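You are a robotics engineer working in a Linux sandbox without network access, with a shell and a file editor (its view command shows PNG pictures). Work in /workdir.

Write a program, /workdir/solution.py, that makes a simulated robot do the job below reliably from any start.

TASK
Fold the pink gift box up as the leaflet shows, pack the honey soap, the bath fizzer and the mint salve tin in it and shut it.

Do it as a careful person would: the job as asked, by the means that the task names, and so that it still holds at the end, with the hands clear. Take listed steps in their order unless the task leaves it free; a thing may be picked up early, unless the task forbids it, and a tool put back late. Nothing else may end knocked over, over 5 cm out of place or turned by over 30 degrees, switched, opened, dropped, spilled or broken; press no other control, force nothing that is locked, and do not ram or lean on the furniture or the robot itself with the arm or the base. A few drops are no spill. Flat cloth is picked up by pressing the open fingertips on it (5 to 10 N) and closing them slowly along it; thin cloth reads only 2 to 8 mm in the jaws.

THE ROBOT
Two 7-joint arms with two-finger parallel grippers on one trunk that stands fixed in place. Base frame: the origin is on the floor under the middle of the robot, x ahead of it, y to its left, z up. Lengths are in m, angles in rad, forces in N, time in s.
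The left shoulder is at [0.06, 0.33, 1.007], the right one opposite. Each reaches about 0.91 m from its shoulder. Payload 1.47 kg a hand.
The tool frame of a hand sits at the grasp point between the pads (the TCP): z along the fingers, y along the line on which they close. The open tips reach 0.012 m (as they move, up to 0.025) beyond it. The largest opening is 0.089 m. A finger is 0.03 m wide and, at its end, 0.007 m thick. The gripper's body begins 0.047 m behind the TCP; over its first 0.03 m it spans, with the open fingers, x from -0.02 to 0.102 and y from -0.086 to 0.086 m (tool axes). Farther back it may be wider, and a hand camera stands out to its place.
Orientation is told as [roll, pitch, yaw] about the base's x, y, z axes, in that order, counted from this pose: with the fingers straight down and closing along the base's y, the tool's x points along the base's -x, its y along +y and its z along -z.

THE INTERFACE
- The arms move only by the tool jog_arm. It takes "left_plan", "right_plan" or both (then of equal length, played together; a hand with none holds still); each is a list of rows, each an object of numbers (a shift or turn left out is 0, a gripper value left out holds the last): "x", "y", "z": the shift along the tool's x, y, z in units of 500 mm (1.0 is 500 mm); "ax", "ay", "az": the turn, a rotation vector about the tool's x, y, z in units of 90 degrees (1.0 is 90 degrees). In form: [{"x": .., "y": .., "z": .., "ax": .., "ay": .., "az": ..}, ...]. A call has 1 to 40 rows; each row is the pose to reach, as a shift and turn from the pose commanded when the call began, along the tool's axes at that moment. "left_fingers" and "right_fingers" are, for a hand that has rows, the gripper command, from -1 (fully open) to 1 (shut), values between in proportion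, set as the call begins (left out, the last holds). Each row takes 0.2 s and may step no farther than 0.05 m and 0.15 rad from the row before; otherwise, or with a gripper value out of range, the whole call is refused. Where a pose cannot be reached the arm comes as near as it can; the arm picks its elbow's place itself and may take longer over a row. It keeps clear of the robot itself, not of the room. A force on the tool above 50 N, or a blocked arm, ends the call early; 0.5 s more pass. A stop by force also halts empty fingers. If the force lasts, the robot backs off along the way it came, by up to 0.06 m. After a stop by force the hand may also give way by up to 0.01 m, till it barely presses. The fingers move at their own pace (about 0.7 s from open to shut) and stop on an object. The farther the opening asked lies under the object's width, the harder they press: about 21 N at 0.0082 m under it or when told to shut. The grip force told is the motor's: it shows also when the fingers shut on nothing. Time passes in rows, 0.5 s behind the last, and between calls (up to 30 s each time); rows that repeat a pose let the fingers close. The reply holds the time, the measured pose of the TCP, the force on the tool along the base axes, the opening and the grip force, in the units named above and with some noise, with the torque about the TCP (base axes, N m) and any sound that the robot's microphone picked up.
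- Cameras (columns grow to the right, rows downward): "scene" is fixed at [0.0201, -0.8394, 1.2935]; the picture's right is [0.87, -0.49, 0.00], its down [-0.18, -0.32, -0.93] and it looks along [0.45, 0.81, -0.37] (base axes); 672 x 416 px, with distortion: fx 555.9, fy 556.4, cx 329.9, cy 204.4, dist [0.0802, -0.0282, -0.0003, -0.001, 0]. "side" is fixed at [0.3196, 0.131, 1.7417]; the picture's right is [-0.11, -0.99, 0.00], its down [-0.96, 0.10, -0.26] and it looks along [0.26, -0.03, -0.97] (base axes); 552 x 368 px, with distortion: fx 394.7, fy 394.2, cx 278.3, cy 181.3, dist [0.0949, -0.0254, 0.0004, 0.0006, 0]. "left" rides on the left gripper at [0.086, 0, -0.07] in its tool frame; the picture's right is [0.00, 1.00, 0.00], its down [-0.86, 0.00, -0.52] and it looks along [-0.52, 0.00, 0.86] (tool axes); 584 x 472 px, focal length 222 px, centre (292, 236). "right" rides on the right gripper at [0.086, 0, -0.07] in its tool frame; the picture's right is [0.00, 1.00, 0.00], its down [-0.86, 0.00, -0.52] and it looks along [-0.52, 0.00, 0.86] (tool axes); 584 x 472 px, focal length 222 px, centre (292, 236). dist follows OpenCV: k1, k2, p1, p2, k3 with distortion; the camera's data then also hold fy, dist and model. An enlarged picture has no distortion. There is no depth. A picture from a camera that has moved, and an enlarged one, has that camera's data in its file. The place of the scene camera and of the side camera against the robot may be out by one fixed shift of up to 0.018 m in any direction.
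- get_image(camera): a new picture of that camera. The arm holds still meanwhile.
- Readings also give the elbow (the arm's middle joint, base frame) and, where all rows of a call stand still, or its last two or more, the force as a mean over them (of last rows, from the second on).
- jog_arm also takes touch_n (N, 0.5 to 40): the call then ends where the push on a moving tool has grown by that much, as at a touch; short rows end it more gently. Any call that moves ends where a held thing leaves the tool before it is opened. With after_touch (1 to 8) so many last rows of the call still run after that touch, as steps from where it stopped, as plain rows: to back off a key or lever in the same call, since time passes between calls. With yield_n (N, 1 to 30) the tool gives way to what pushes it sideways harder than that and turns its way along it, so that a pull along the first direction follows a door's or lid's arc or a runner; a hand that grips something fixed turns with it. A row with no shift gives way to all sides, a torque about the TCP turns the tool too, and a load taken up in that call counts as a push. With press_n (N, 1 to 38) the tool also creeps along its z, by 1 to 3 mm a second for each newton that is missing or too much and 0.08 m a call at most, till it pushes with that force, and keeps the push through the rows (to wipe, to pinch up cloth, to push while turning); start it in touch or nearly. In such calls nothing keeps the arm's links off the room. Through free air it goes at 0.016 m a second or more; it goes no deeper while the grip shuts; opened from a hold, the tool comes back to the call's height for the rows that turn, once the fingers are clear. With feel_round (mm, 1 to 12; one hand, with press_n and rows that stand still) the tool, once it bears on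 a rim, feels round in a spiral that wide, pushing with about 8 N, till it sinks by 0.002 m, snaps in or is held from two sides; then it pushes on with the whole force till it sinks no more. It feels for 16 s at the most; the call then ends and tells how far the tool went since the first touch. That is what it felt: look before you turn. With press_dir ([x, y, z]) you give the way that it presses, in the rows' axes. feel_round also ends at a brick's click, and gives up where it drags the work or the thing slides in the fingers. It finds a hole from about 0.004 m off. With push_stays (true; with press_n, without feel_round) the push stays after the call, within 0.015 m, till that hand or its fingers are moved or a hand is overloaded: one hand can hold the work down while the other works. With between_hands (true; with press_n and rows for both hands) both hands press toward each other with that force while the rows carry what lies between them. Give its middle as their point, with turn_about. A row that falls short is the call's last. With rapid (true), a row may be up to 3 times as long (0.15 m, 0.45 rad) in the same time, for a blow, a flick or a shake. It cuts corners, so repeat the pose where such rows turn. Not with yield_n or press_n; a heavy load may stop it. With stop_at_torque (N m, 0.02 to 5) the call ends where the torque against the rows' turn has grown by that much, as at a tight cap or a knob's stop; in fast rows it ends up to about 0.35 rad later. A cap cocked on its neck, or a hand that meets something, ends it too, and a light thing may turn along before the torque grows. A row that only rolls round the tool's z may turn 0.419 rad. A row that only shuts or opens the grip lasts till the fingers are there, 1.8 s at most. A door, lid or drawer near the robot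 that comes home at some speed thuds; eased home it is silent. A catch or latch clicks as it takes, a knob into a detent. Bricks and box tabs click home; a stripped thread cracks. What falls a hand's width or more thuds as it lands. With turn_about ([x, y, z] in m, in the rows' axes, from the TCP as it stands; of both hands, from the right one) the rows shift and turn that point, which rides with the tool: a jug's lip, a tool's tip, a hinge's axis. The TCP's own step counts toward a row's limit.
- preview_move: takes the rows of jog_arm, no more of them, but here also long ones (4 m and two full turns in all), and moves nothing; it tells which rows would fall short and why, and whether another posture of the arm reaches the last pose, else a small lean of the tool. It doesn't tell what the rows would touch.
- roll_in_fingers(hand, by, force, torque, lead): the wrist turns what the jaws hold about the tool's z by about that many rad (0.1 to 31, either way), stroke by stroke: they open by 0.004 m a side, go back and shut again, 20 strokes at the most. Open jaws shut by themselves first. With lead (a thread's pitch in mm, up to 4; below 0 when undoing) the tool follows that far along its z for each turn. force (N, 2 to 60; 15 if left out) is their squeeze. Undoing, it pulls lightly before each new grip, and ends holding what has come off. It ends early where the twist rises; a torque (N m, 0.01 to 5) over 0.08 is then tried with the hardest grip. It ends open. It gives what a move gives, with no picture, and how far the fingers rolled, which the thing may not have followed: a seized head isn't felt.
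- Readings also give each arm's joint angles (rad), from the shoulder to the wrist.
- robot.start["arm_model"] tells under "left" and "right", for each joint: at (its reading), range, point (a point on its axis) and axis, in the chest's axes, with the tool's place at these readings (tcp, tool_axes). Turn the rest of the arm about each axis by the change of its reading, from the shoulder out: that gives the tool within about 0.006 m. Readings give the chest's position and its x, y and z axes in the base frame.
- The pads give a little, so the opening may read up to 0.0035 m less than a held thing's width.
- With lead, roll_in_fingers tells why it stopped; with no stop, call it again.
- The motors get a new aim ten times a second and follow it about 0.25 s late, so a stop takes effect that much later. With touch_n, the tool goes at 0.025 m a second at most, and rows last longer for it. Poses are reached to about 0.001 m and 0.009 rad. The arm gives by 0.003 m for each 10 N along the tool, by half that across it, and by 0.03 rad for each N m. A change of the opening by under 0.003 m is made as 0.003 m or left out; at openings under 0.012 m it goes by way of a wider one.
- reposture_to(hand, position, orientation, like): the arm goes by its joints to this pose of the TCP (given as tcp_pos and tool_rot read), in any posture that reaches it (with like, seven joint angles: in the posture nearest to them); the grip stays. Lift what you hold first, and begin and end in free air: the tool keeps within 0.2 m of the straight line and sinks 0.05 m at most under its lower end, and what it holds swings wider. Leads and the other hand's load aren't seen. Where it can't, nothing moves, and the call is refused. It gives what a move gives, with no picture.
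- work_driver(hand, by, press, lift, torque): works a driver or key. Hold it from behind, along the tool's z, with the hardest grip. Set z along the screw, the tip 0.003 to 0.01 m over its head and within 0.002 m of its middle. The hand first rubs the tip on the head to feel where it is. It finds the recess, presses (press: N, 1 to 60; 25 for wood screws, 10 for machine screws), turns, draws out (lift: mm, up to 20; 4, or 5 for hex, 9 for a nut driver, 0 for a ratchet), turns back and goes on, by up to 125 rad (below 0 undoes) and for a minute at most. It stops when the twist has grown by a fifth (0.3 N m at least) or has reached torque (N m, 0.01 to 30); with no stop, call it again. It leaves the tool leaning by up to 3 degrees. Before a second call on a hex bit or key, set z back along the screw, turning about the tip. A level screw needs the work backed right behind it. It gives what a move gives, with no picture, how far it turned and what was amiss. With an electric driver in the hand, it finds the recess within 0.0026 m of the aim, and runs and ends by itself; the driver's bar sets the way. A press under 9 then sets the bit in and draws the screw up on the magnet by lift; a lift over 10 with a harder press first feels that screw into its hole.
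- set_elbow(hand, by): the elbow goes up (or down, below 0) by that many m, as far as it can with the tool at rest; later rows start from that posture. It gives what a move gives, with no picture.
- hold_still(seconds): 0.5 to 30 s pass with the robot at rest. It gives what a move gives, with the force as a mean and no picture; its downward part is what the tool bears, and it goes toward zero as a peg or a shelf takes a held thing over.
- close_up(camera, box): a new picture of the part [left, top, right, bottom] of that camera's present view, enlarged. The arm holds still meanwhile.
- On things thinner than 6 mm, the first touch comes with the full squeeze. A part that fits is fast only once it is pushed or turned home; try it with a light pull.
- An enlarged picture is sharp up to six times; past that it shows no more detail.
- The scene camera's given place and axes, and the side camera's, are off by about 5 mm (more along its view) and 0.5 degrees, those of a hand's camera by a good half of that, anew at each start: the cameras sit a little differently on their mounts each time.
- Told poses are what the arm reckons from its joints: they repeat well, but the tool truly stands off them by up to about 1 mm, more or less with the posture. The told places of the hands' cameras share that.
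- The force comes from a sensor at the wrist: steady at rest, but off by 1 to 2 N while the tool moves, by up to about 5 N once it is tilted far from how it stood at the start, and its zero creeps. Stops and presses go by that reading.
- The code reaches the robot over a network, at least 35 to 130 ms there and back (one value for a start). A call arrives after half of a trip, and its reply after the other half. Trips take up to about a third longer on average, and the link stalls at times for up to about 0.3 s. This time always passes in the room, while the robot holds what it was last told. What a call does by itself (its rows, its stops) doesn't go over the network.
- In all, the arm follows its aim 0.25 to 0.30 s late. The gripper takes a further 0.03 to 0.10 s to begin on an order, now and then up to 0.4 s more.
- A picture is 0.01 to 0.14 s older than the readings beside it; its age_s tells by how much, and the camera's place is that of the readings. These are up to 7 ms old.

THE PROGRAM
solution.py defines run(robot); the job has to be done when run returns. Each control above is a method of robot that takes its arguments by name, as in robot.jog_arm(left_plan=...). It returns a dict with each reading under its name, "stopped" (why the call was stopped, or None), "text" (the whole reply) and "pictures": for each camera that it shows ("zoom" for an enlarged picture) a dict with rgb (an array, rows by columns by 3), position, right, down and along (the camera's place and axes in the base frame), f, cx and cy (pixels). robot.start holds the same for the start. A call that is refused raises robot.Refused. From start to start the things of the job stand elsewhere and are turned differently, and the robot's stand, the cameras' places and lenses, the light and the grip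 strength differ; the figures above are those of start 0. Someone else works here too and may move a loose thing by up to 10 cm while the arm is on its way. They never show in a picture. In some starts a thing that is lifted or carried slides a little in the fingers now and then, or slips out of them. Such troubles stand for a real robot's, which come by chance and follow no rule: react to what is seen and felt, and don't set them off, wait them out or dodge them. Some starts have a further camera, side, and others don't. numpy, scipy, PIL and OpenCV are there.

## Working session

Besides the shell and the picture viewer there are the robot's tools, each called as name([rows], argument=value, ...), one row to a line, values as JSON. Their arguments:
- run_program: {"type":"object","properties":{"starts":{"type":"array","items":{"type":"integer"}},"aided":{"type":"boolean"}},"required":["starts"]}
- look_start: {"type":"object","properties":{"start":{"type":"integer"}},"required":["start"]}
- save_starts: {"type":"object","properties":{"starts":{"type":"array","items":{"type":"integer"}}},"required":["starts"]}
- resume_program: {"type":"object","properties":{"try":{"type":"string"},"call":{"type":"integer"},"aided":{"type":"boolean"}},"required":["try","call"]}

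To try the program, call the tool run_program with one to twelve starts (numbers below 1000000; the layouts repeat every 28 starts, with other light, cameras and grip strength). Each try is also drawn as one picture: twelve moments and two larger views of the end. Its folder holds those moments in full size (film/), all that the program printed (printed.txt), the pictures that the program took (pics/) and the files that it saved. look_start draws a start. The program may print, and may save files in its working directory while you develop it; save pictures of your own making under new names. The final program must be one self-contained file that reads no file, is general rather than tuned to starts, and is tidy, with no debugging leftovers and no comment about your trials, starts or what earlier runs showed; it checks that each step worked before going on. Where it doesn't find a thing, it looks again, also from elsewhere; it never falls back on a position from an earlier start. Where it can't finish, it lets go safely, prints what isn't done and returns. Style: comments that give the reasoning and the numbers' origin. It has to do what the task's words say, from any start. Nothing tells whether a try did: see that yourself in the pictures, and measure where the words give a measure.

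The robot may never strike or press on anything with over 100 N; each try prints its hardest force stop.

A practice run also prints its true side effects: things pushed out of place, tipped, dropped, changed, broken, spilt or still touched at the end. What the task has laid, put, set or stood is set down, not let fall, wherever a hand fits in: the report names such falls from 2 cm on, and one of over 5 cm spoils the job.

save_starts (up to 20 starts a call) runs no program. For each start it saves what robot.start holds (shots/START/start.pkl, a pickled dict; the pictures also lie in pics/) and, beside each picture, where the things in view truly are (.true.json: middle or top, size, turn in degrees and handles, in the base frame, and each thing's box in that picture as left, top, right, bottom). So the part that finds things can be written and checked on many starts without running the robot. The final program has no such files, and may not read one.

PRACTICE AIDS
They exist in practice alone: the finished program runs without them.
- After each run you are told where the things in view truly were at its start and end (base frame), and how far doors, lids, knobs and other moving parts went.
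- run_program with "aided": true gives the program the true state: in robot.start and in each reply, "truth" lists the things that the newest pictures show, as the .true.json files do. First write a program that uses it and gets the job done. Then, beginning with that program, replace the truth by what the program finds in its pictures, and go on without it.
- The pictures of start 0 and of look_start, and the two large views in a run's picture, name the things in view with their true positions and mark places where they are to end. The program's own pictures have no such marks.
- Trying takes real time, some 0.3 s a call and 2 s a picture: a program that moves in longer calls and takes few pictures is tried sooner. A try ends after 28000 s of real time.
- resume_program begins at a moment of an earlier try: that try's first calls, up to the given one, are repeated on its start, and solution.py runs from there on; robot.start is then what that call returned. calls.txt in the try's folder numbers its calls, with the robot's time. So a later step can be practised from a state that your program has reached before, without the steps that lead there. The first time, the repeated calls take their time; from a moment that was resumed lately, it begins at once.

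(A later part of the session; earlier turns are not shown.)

run_program(starts=[2001,2005,2008,2009,2011], aided=true)

```text
start 2001: the program ran to its end; ended at 1077 s after 533 calls; force stops 1, the hardest at 51 N; side effects: none; picture: runs/086_start2001/film.png
truly, at the start (base frame, m): pink gift box middle [0.635, 0.327, 0.741], turned 19.0 degrees; honey soap middle [0.566, 0.001, 0.75], turned 93.0 degrees; pink gift box inside top [0.634, 0.329, 0.743], turned 19.0 degrees; bath fizzer middle [0.765, -0.069, 0.75], turned -72.0 degrees; mint salve tin middle [0.644, -0.172, 0.749], turned -78.0 degrees; pink gift box left back ear middle [0.495, 0.39, 0.741], turned to 0.0 degrees (shut 90.0, open 0.0); pink gift box left side middle [0.53, 0.29, 0.741], turned to 0.0 degrees (shut 90.0, open 0.0); pink gift box left lid wing middle [0.47, 0.492, 0.741], turned to 0.0 degrees (shut 90.0, open 0.0); pink gift box back wall middle [0.6, 0.427, 0.741], turned to -0.0 degrees (shut 90.0, open 0.0); pink gift box lid middle [0.566, 0.523, 0.741], turned to 0.0 degrees (shut 90.0, open 0.0); pink gift box left front ear middle [0.566, 0.189, 0.741], turned to -0.0 degrees (shut 90.0, open 0.0); pink gift box front wall middle [0.67, 0.227, 0.741], turned to -0.0 degrees (shut 90.0, open 0.0); pink gift box lid flap middle [0.534, 0.613, 0.741], turned to 0.0 degrees (shut 90.0, open 0.0); pink gift box right back ear middle [0.705, 0.464, 0.741], turned to 0.0 degrees (shut 90.0, open 0.0); pink gift box wall top middle [0.68, 0.2, 0.741], turned to -0.0 degrees (shut 90.0, open 0.0); pink gift box right lid wing middle [0.66, 0.559, 0.741], turned to 0.0 degrees (shut 90.0, open 0.0)
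truly, at the end (base frame, m): pink gift box middle [0.515, 0.103, 0.741], turned 0.0 degrees; honey soap middle [0.481, 0.096, 0.753], turned 90.0 degrees; pink gift box inside top [0.515, 0.105, 0.743], turned 0.0 degrees; bath fizzer middle [0.552, 0.075, 0.753], turned -11.0 degrees; mint salve tin middle [0.552, 0.131, 0.753], turned -19.0 degrees; pink gift box left back ear middle [0.456, 0.182, 0.766], turned to 89.4 degrees (shut 90.0, open 0.0); pink gift box back wall middle [0.515, 0.186, 0.766], turned to 87.4 degrees (shut 90.0, open 0.0); pink gift box right back ear middle [0.575, 0.182, 0.766], turned to 89.4 degrees (shut 90.0, open 0.0); pink gift box lid middle [0.515, 0.11, 0.79], turned to 93.0 degrees (shut 90.0, open 0.0); pink gift box left lid wing middle [0.433, 0.107, 0.771], turned to 87.8 degrees (shut 90.0, open 0.0); pink gift box left side middle [0.429, 0.103, 0.766], turned to 89.5 degrees (shut 90.0, open 0.0); pink gift box right lid wing middle [0.598, 0.107, 0.771], turned to 88.0 degrees (shut 90.0, open 0.0); pink gift box right side middle [0.602, 0.103, 0.766], turned to 89.5 degrees (shut 90.0, open 0.0); pink gift box wall top middle [0.516, 0.025, 0.79], turned to 91.4 degrees (shut 90.0, open 0.0); pink gift box left front ear middle [0.458, 0.025, 0.766], turned to 89.6 degrees (shut 90.0, open 0.0); pink gift box front wall middle [0.516, 0.021, 0.766], turned to 89.4 degrees (shut 90.0, open 0.0)
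truly, parts that move: pink gift box left back ear turns from 90 (shut) to 0 (open) degrees: 0 at the start, -23.7 to 145.7 on the way, 89.4 at the end; pink gift box left side turns from 90 (shut) to 0 (open) degrees: 0 at the start, 0 to 146.2 on the way, 89.5 at the end; pink gift box left lid wing turns from 90 (shut) to 0 (open) degrees: 0 at the start, -0.2 to 147.5 on the way, 87.8 at the end; pink gift box back wall turns from 90 (shut) to 0 (open) degrees: -0 at the start, -1.8 to 90.5 on the way, 87.4 at the end; pink gift box lid turns from 90 (shut) to 0 (open) degrees: 0 at the start, -2.5 to 93 on the way, 93 at the end; pink gift box left front ear turns from 90 (shut) to 0 (open) degrees: -0 at the start, -23.3 to 145.8 on the way, 89.6 at the end; pink gift box front wall turns from 90 (shut) to 0 (open) degrees: -0 at the start, -0 to 90.7 on the way, 89.4 at the end; pink gift box lid flap turns from 90 (shut) to 0 (open) degrees: 0 at the start, -2.5 to 121.5 on the way, 86.7 at the end
TROUBLE back_wall   box=518,105,742,-2,0
TROUBLE shut_lid  
DONE

start 2005: the program ran to its end; ended at 1126 s after 545 calls; force stops 0; side effects: none; picture: runs/086_start2005/film.png
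truly, at the start (base frame, m): pink gift box middle [0.568, 0.246, 0.741], turned 34.0 degrees; honey soap middle [0.515, 0.003, 0.75], turned -160.0 degrees; pink gift box inside top [0.567, 0.247, 0.743], turned 34.0 degrees; bath fizzer middle [0.721, 0.028, 0.75], turned 16.0 degrees; mint salve tin middle [0.644, -0.013, 0.749], turned -6.0 degrees; pink gift box left back ear middle [0.417, 0.271, 0.741], turned to 0.0 degrees (shut 90.0, open 0.0); pink gift box left front ear middle [0.537, 0.094, 0.741], turned to -0.0 degrees (shut 90.0, open 0.0); pink gift box left lid wing middle [0.367, 0.363, 0.741], turned to 0.0 degrees (shut 90.0, open 0.0); pink gift box left side middle [0.476, 0.183, 0.741], turned to 0.0 degrees (shut 90.0, open 0.0); pink gift box back wall middle [0.509, 0.334, 0.741], turned to -0.0 degrees (shut 90.0, open 0.0); pink gift box lid middle [0.452, 0.417, 0.741], turned to 0.0 degrees (shut 90.0, open 0.0); pink gift box inner wall middle [0.659, 0.112, 0.741], turned to 0.0 degrees (shut 90.0, open 0.0); pink gift box wall top middle [0.644, 0.135, 0.741], turned to -0.0 degrees (shut 90.0, open 0.0); pink gift box front wall middle [0.628, 0.158, 0.741], turned to -0.0 degrees (shut 90.0, open 0.0); pink gift box lid flap middle [0.398, 0.497, 0.741], turned to 0.0 degrees (shut 90.0, open 0.0); pink gift box right back ear middle [0.601, 0.395, 0.741], turned to 0.0 degrees (shut 90.0, open 0.0)
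truly, at the end (base frame, m): pink gift box middle [0.516, 0.103, 0.741], turned 0.0 degrees; honey soap middle [0.479, 0.103, 0.753], turned -91.0 degrees; pink gift box inside top [0.516, 0.105, 0.743], turned 0.0 degrees; bath fizzer middle [0.55, 0.077, 0.753], turned 90.0 degrees; mint salve tin middle [0.55, 0.134, 0.753], turned 68.0 degrees; pink gift box left back ear middle [0.457, 0.182, 0.766], turned to 89.4 degrees (shut 90.0, open 0.0); pink gift box back wall middle [0.517, 0.186, 0.766], turned to 87.4 degrees (shut 90.0, open 0.0); pink gift box right back ear middle [0.576, 0.181, 0.766], turned to 89.4 degrees (shut 90.0, open 0.0); pink gift box lid middle [0.516, 0.11, 0.791], turned to 92.1 degrees (shut 90.0, open 0.0); pink gift box left lid wing middle [0.434, 0.107, 0.772], turned to 87.8 degrees (shut 90.0, open 0.0); pink gift box left side middle [0.429, 0.104, 0.766], turned to 89.2 degrees (shut 90.0, open 0.0); pink gift box right lid wing middle [0.599, 0.106, 0.772], turned to 87.8 degrees (shut 90.0, open 0.0); pink gift box wall top middle [0.516, 0.025, 0.791], turned to 88.0 degrees (shut 90.0, open 0.0); pink gift box right side middle [0.603, 0.103, 0.766], turned to 89.2 degrees (shut 90.0, open 0.0); pink gift box left front ear middle [0.458, 0.025, 0.766], turned to 89.6 degrees (shut 90.0, open 0.0); pink gift box front wall middle [0.516, 0.021, 0.766], turned to 89.4 degrees (shut 90.0, open 0.0)
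truly, parts that move: pink gift box left back ear turns from 90 (shut) to 0 (open) degrees: 0 at the start, -25.2 to 146.3 on the way, 89.4 at the end; pink gift box left front ear turns from 90 (shut) to 0 (open) degrees: -0 at the start, -24.7 to 146.4 on the way, 89.6 at the end; pink gift box left lid wing turns from 90 (shut) to 0 (open) degrees: 0 at the start, -0.2 to 147.6 on the way, 87.8 at the end; pink gift box left side turns from 90 (shut) to 0 (open) degrees: 0 at the start, 0 to 146.7 on the way, 89.2 at the end; pink gift box back wall turns from 90 (shut) to 0 (open) degrees: -0 at the start, -1.9 to 90.5 on the way, 87.4 at the end; pink gift box lid turns from 90 (shut) to 0 (open) degrees: 0 at the start, -2.7 to 92.1 on the way, 92.1 at the end; pink gift box inner wall turns from 90 (shut) to 0 (open) degrees: 0 at the start, 0 to 108.7 on the way, 91.2 at the end; pink gift box wall top turns from 90 (shut) to 0 (open) degrees: -0 at the start, -0 to 98.1 on the way, 88 at the end
DONE

start 2008: the program ran to its end; ended at 195 s after 96 calls; force stops 0; side effects: none; picture: runs/086_start2008/film.png
truly, at the start (base frame, m): pink gift box middle [0.625, 0.191, 0.741], turned 56.0 degrees; honey soap middle [0.61, -0.262, 0.75], turned -15.0 degrees; pink gift box inside top [0.624, 0.192, 0.743], turned 56.0 degrees; bath fizzer middle [0.512, -0.127, 0.75], turned -163.0 degrees; mint salve tin middle [0.635, -0.094, 0.749], turned -40.0 degrees; pink gift box left lid wing middle [0.395, 0.225, 0.741], turned to 0.0 degrees (shut 90.0, open 0.0); pink gift box left back ear middle [0.476, 0.158, 0.741], turned to 0.0 degrees (shut 90.0, open 0.0); pink gift box lid middle [0.453, 0.307, 0.741], turned to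 -0.0 degrees (shut 90.0, open 0.0); pink gift box back wall middle [0.537, 0.25, 0.741], turned to -0.0 degrees (shut 90.0, open 0.0); pink gift box left side middle [0.563, 0.099, 0.741], turned to 0.0 degrees (shut 90.0, open 0.0); pink gift box lid flap middle [0.373, 0.36, 0.741], turned to 0.0 degrees (shut 90.0, open 0.0); pink gift box left front ear middle [0.653, 0.039, 0.741], turned to -0.0 degrees (shut 90.0, open 0.0); pink gift box right lid wing middle [0.507, 0.392, 0.741], turned to 0.0 degrees (shut 90.0, open 0.0)
truly, at the end (base frame, m): pink gift box middle [0.625, 0.191, 0.741], turned 56.0 degrees; honey soap middle [0.61, -0.262, 0.75], turned -15.0 degrees; pink gift box inside top [0.624, 0.192, 0.743], turned 56.0 degrees; bath fizzer middle [0.512, -0.127, 0.75], turned -163.0 degrees; mint salve tin middle [0.635, -0.094, 0.749], turned -40.0 degrees; pink gift box right lid wing middle [0.507, 0.392, 0.741], turned to 0.0 degrees (shut 90.0, open 0.0); pink gift box lid flap middle [0.373, 0.36, 0.741], turned to 0.0 degrees (shut 90.0, open 0.0); pink gift box lid middle [0.453, 0.307, 0.741], turned to -0.0 degrees (shut 90.0, open 0.0); pink gift box right back ear middle [0.6, 0.342, 0.741], turned to 0.0 degrees (shut 90.0, open 0.0); pink gift box left lid wing middle [0.395, 0.225, 0.741], turned to 0.0 degrees (shut 90.0, open 0.0); pink gift box back wall middle [0.537, 0.25, 0.741], turned to -0.0 degrees (shut 90.0, open 0.0); pink gift box left back ear middle [0.476, 0.158, 0.741], turned to 0.0 degrees (shut 90.0, open 0.0); pink gift box right side middle [0.687, 0.283, 0.741], turned to 0.0 degrees (shut 90.0, open 0.0); pink gift box left side middle [0.563, 0.099, 0.741], turned to 0.0 degrees (shut 90.0, open 0.0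)
truly, parts that move: pink gift box left lid wing turns from 90 (shut) to 0 (open) degrees: 0 at the start, 0 to 0 on the way, 0 at the end; pink gift box left back ear turns from 90 (shut) to 0 (open) degrees: 0 at the start, 0 to 0 on the way, 0 at the end; pink gift box lid turns from 90 (shut) to 0 (open) degrees: -0 at the start, -0 to -0 on the way, -0 at the end; pink gift box back wall turns from 90 (shut) to 0 (open) degrees: -0 at the start, -0 to -0 on the way, -0 at the end; pink gift box left side turns from 90 (shut) to 0 (open) degrees: 0 at the start, 0 to 0 on the way, 0 at the end; pink gift box lid flap turns from 90 (shut) to 0 (open) degrees: 0 at the start, 0 to 0 on the way, 0 at the end; pink gift box left front ear turns from 90 (shut) to 0 (open) degrees: -0 at the start, -0 to -0 on the way, -0 at the end; pink gift box right lid wing turns from 90 (shut) to 0 (open) degrees: 0 at the start, 0 to 0 on the way, 0 at the end
TROUBLE survey  
TROUBLE survey  
NOT DONE survey

start 2009: the program ran to its end; ended at 1162 s after 570 calls; force stops 1, the hardest at 50 N; side effects: none; picture: runs/086_start2009/film.png
truly, at the start (base frame, m): pink gift box middle [0.644, 0.172, 0.741], turned -12.0 degrees; honey soap middle [0.576, -0.08, 0.75], turned -40.0 degrees; pink gift box inside top [0.644, 0.174, 0.743], turned -12.0 degrees; bath fizzer middle [0.717, -0.033, 0.75], turned -143.0 degrees; mint salve tin middle [0.68, -0.135, 0.749], turned 132.0 degrees; pink gift box left side middle [0.535, 0.195, 0.741], turned to 0.0 degrees (shut 90.0, open 0.0); pink gift box left back ear middle [0.557, 0.298, 0.741], turned to 0.0 degrees (shut 90.0, open 0.0); pink gift box left front ear middle [0.513, 0.09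, 0.741], turned to -0.0 degrees (shut 90.0, open 0.0); pink gift box left lid wing middle [0.589, 0.399, 0.741], turned to 0.0 degrees (shut 90.0, open 0.0); pink gift box back wall middle [0.666, 0.276, 0.741], turned to -0.0 degrees (shut 90.0, open 0.0); pink gift box front wall middle [0.622, 0.068, 0.741], turned to -0.0 degrees (shut 90.0, open 0.0); pink gift box inner wall middle [0.611, 0.014, 0.741], turned to 0.0 degrees (shut 90.0, open 0.0); pink gift box lid middle [0.687, 0.375, 0.741], turned to 0.0 degrees (shut 90.0, open 0.0); pink gift box wall top middle [0.616, 0.041, 0.741], turned to -0.0 degrees (shut 90.0, open 0.0); pink gift box right side middle [0.753, 0.149, 0.741], turned to 0.0 degrees (shut 90.0, open 0.0); pink gift box right back ear middle [0.774, 0.253, 0.741], turned to 0.0 degrees (shut 90.0, open 0.0)
truly, at the end (base frame, m): pink gift box middle [0.567, 0.104, 0.741], turned 0.0 degrees; honey soap middle [0.532, 0.099, 0.753], turned 90.0 degrees; pink gift box inside top [0.567, 0.106, 0.743], turned 0.0 degrees; bath fizzer middle [0.603, 0.076, 0.753], turned -68.0 degrees; mint salve tin middle [0.603, 0.133, 0.753], turned -168.0 degrees; pink gift box left back ear middle [0.507, 0.182, 0.766], turned to 89.9 degrees (shut 90.0, open 0.0); pink gift box back wall middle [0.567, 0.186, 0.766], turned to 87.8 degrees (shut 90.0, open 0.0); pink gift box right back ear middle [0.626, 0.182, 0.766], turned to 89.9 degrees (shut 90.0, open 0.0); pink gift box left lid wing middle [0.484, 0.107, 0.772], turned to 87.7 degrees (shut 90.0, open 0.0); pink gift box left side middle [0.48, 0.104, 0.766], turned to 89.2 degrees (shut 90.0, open 0.0); pink gift box lid middle [0.567, 0.111, 0.791], turned to 92.0 degrees (shut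 90.0, open 0.0); pink gift box left front ear middle [0.51, 0.025, 0.766], turned to 89.6 degrees (shut 90.0, open 0.0)
truly, parts that move: pink gift box left side turns from 90 (shut) to 0 (open) degrees: 0 at the start, 0 to 146.4 on the way, 89.2 at the end; pink gift box left back ear turns from 90 (shut) to 0 (open) degrees: 0 at the start, -24.3 to 145.8 on the way, 89.9 at the end; pink gift box left front ear turns from 90 (shut) to 0 (open) degrees: -0 at the start, -23.9 to 146.5 on the way, 89.6 at the end; pink gift box left lid wing turns from 90 (shut) to 0 (open) degrees: 0 at the start, -0.5 to 147.5 on the way, 87.7 at the end; pink gift box back wall turns from 90 (shut) to 0 (open) degrees: -0 at the start, -1.9 to 90.5 on the way, 87.8 at the end; pink gift box front wall turns from 90 (shut) to 0 (open) degrees: -0 at the start, -0 to 91.3 on the way, 89.4 at the end; pink gift box inner wall turns from 90 (shut) to 0 (open) degrees: 0 at the start, 0 to 108.8 on the way, 92 at the end; pink gift box lid turns from 90 (shut) to 0 (open) degrees: 0 at the start, -3.8 to 92 on the way, 92 at the end
TROUBLE calibrate   box=637,104,742,-11,0
TROUBLE front_wall  RFE=89 LFE=89 FW=85 WT=24 box=524,115,741,0,0
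DONE

start 2011: the program ran to its end; ended at 1085 s after 528 calls; force stops 0; side effects: none; picture: runs/086_start2011/film.png
truly, at the start (base frame, m): pink gift box middle [0.588, 0.177, 0.741], turned -9.0 degrees; honey soap middle [0.439, -0.063, 0.75], turned 56.0 degrees; pink gift box inside top [0.589, 0.179, 0.743], turned -9.0 degrees; bath fizzer middle [0.521, -0.196, 0.75], turned -8.0 degrees; mint salve tin middle [0.562, -0.119, 0.749], turned 64.0 degrees; pink gift box left side middle [0.478, 0.195, 0.741], turned to 0.0 degrees (shut 90.0, open 0.0); pink gift box left back ear middle [0.495, 0.299, 0.741], turned to 0.0 degrees (shut 90.0, open 0.0); pink gift box left front ear middle [0.462, 0.088, 0.741], turned to -0.0 degrees (shut 90.0, open 0.0); pink gift box inner wall middle [0.563, 0.018, 0.741], turned to 0.0 degrees (shut 90.0, open 0.0); pink gift box left lid wing middle [0.521, 0.401, 0.741], turned to 0.0 degrees (shut 90.0, open 0.0); pink gift box back wall middle [0.605, 0.282, 0.741], turned to -0.0 degrees (shut 90.0, open 0.0); pink gift box wall top middle [0.567, 0.045, 0.741], turned to -0.0 degrees (shut 90.0, open 0.0); pink gift box front wall middle [0.572, 0.072, 0.741], turned to -0.0 degrees (shut 90.0, open 0.0); pink gift box lid middle [0.621, 0.382, 0.741], turned to 0.0 degrees (shut 90.0, open 0.0); pink gift box right side middle [0.698, 0.16, 0.741], turned to 0.0 degrees (shut 90.0, open 0.0); pink gift box right front ear middle [0.681, 0.054, 0.741], turned to -0.0 degrees (shut 90.0, open 0.0)
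truly, at the end (base frame, m): pink gift box middle [0.514, 0.104, 0.741], turned 1.0 degrees; honey soap middle [0.477, 0.099, 0.753], turned 91.0 degrees; pink gift box inside top [0.514, 0.106, 0.743], turned 1.0 degrees; bath fizzer middle [0.55, 0.075, 0.753], turned 53.0 degrees; mint salve tin middle [0.549, 0.131, 0.753], turned -160.0 degrees; pink gift box left back ear middle [0.454, 0.182, 0.766], turned to 89.4 degrees (shut 90.0, open 0.0); pink gift box back wall middle [0.513, 0.187, 0.766], turned to 87.3 degrees (shut 90.0, open 0.0); pink gift box right back ear middle [0.572, 0.184, 0.766], turned to 89.4 degrees (shut 90.0, open 0.0); pink gift box lid middle [0.514, 0.112, 0.792], turned to 91.5 degrees (shut 90.0, open 0.0); pink gift box left lid wing middle [0.431, 0.107, 0.773], turned to 87.9 degrees (shut 90.0, open 0.0); pink gift box left side middle [0.427, 0.103, 0.766], turned to 89.2 degrees (shut 90.0, open 0.0); pink gift box right lid wing middle [0.597, 0.109, 0.773], turned to 87.7 degrees (shut 90.0, open 0.0); pink gift box right side middle [0.601, 0.105, 0.766], turned to 89.2 degrees (shut 90.0, open 0.0); pink gift box wall top middle [0.515, 0.026, 0.791], turned to 89.1 degrees (shut 90.0, open 0.0); pink gift box left front ear middle [0.457, 0.025, 0.766], turned to 89.6 degrees (shut 90.0, open 0.0); pink gift box front wall middle [0.515, 0.022, 0.766], turned to 89.4 degrees (shut 90.0, open 0.0)
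truly, parts that move: pink gift box left side turns from 90 (shut) to 0 (open) degrees: 0 at the start, 0 to 145.7 on the way, 89.2 at the end; pink gift box left back ear turns from 90 (shut) to 0 (open) degrees: 0 at the start, -22.2 to 145.9 on the way, 89.4 at the end; pink gift box left front ear turns from 90 (shut) to 0 (open) degrees: -0 at the start, -21.8 to 146.8 on the way, 89.6 at the end; pink gift box inner wall turns from 90 (shut) to 0 (open) degrees: 0 at the start, 0 to 109.6 on the way, 90.1 at the end; pink gift box left lid wing turns from 90 (shut) to 0 (open) degrees: 0 at the start, 0 to 147.9 on the way, 87.9 at the end; pink gift box back wall turns from 90 (shut) to 0 (open) degrees: -0 at the start, -1.8 to 90.5 on the way, 87.3 at the end; pink gift box wall top turns from 90 (shut) to 0 (open) degrees: -0 at the start, -0 to 98.3 on the way, 89.1 at the end; pink gift box front wall turns from 90 (shut) to 0 (open) degrees: -0 at the start, -0 to 90.7 on the way, 89.4 at the end
DONE
```

```bash
cd /workdir && cp dev/bak/solution_076.py solution.py; for d in $(ls -td runs/* | head -5 | sort); do echo "== $d"; grep -E "BLIND|FORCE|Trouble|TROUBLE|DONE|Traceback" $d/log.txt | uniq | cut -c1-150 | head -14; done
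```

```text
== runs/086_start2001
BLIND left [ 28.6 -56.1 125.4]
Trouble: the right hand was stopped (out of reach). Letting go.
TROUBLE calibrate   box=579,180,742,16,0
FORCE 56 jog_arm stopped in row 4 (right hand): the force on the tool passed its limit at 51 N (the readings are from after the stop) (ha
Trouble: the box is not where it was. Letting go.
TROUBLE back_wall   box=518,105,742,-2,0
Trouble: the lid does not stay shut. Letting go.
TROUBLE shut_lid  
DONE 
== runs/086_start2005
BLIND right [ -6.4  79.3 114.2]
DONE 
== runs/086_start2008
BLIND left [-11.8 -40.5 125.7]
Trouble: the box is not to be seen. Letting go.
TROUBLE survey   box=625,191,741,56,0
Trouble: the box is not to be seen. Letting go.
TROUBLE survey  
Trouble: the box is not to be seen. Letting go.
TROUBLE survey  
Trouble: the box is not to be seen. Letting go.
TROUBLE survey  
Trouble: the box is not to be seen. Letting go.
TROUBLE survey  
Trouble: the box is not to be seen. Letting go.
TROUBLE survey  
NOT DONE survey
== runs/086_start2009
BLIND left [ 10.8  81.5 120.8]
Trouble: the right hand was stopped (out of reach). Letting go.
TROUBLE calibrate   box=637,104,742,-11,0
FORCE 270 jog_arm stopped in row 1 (right hand): the force on the tool passed its limit at 50 N (the readings are from after the stop); th
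Trouble: the right hand was stopped (stopped in row 1 (right hand): the force on the tool passed its limit at 50 N (the readings are from after the st
TROUBLE front_wall  RFE=89 LFE=89 FW=85 WT=24 box=524,115,741,0,0
DONE 
== runs/086_start2011
BLIND right [ 29.7 -96.9 129.5]
DONE 
```

```bash
cd /workdir && awk '/== front_wall/{p=1} /TROUBLE front_wall/{p=0} p' runs/086_start2009/log.txt | cut -c1-210 | tail -22; grep " see" runs/086_start2008/log.txt | head -4; echo; awk '/== shut_lid/{p=1} p' runs/086_start2001/log.txt | grep -E "see|mismatch|Trouble|up l" | cut -c1-130; python3 - <<'E'
import cv2,glob,numpy as np
f=sorted(glob.glob('/workdir/runs/086_start2008/pics/*zoom*.png'))
cv2.imwrite('/workdir/dev/t.png',cv2.resize(np.hstack([cv2.imread(f[0]),cv2.imread(f[2])]),None,fx=.7,fy=.7))
E
```

```text
== front_wall 223 445.5
231 hold l 0,46,21 F-2,-0,34 w89.6  box=522,105,741,-1,0 
233 see30 r 137 0.91 err 0.7,0.3,0.1 
241 in r 1,-183,2 F-3,-13,5 w42.4  
252 lifted r 2,-163,40 F-3,-11,8 w42.0 WT=20 IW=31 box=523,107,741,0,0 
255 set r 1,-171,29 F-1,-1,4 w40.0 WT=2 IW=8 
257 arc r 1,-60,100 F-0,-2,3 w40.4 FW=56 WT=43 IW=41 
259 free r 2,-173,134 F-0,0,0 w40.0 FW=24 WT=19 IW=18 
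260 see31 r 134 0.93 err 0.8,0.8,0.2 WT~25(19) IW~11(18)
262 up r 2,-101,71 F1,-4,1 w0.0 RFE=90 LFE=90 FW=90 WT=26 
263 on r 3,-88,79 F-4,-12,8 w0.0 RFE=109 LFE=110 WT=40 box=523,108,741,0,0 
264 rim -2 -71 53 r 3,-74,58 F-1,-8,10 w0.0  
265 rim -2 -73 50 r 3,-74,58 F-0,-7,13 w0.0  
266 rim -2 -74 47 r 3,-74,58 F-3,-7,17 w0.0  
267 rim -3 -75 44 r 3,-76,57 F-1,-6,17 w0.0 WT=41 
268 rim -4 -75 41 r 4,-76,56 F-4,-9,24 w0.0  
269 rim -6 -76 38 r 4,-78,54 F-1,-9,23 w0.0 WT=34 box=524,108,741,0,0 
FORCE 270 jog_arm stopped in row 1 (right hand): the force on the tool passed its limit at 50 N (the readings are from after the stop); th
STOP stopped in row 1 (right hand): the force on the tool passed its limit at 50 N (the readings are from after the stop); the commanded pose is now the measured one [526.2  11.7 807.9] [-0.3 -0.4  0.6] [0.5 0.
Trouble: the right hand was stopped (stopped in row 1 (right hand): the force on the tool passed its limit at 50 N (the readings are from after the stop); the commanded pose is now the measured one). Letting go
8 see4 l 250 0.93 err -3.1,-2.7,0.4 
11 see5 l 0 0.00 err 159.0,-161.3,45.5 
13 see6 l 0 0.00 err 159.0,-161.3,80.5 
15 see7 l 0 0.00 err 159.0,-161.3,80.5 

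493 see53 r 154 0.90 err 1.5,-0.5,-0.0 
521 up l -0,42,234 F-0,-0,0 w88.7  
525 see54 r 211 0.89 err 4.9,-0.0,-0.1 LID~78(93) FL~81(87)
mismatch 5.0776886361328324e-05 163.5802157230331
Trouble: the lid does not stay shut. Letting go.
528 see55 l 240 0.93 err 2.7,1.3,-0.0 FL~90(87)
531 see56 r 228 1.00 err 2.6,-0.5,0.0 FL~90(87)
mismatch 0.0007193505292364608 179.0345305051593
```

View /workdir/dev/t.png

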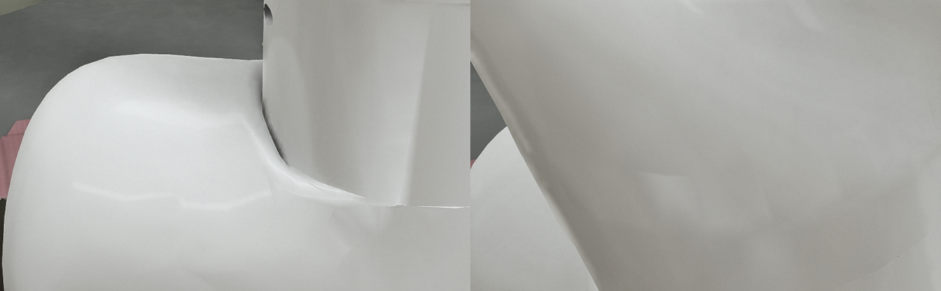

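```bash
cd /workdir && ls dev dev/src dev/bak | tail -80 && cmp solution.py dev/bak/solution_076.py && echo same && wc -l solution.py dev/src/*
```

```text
e5.py
e6.py
e7.py
e8.py
e9.py
exp.py
expo.py
final.py
finds.pkl
geo.py
grip.png
inj_a.py
inj_b.py
kin.py
leaf.png
lib0.py
m2.py
mk.sh
mont.py
o1.py
o10.py
o11.py
o12.py
o13.py
o14.py
o15.py
o16.py
o17.py
o18.py
o19.py
o2.py
o20.py
o21.py
o3.py
o4.py
o5.py
o6.py
o7.py
o8.py
o9.py
off.py
offv.py
ov.py
ov2.py
pf.py
rs.py
run_final.py
scenes0.png
scenes1.png
shares.pkl
sides.png
src
sum.py
survey.py
t.png
vis.py

dev/bak:
solution_076.py
src_041
src_042
src_047
src_049
src_050
src_052
src_053
src_058
src_059
src_060
src_076

dev/src:
a_geom.py
b_motion.py
c_blank.py
d_sight.py
dev_start0.py
dev_util.py
e_room.py
f_job.py
same
  1966 solution.py
   210 dev/src/a_geom.py
   232 dev/src/b_motion.py
   128 dev/src/c_blank.py
   328 dev/src/d_sight.py
     1 dev/src/dev_start0.py
    81 dev/src/dev_util.py
    43 dev/src/e_room.py
  1108 dev/src/f_job.py
  4097 total
```

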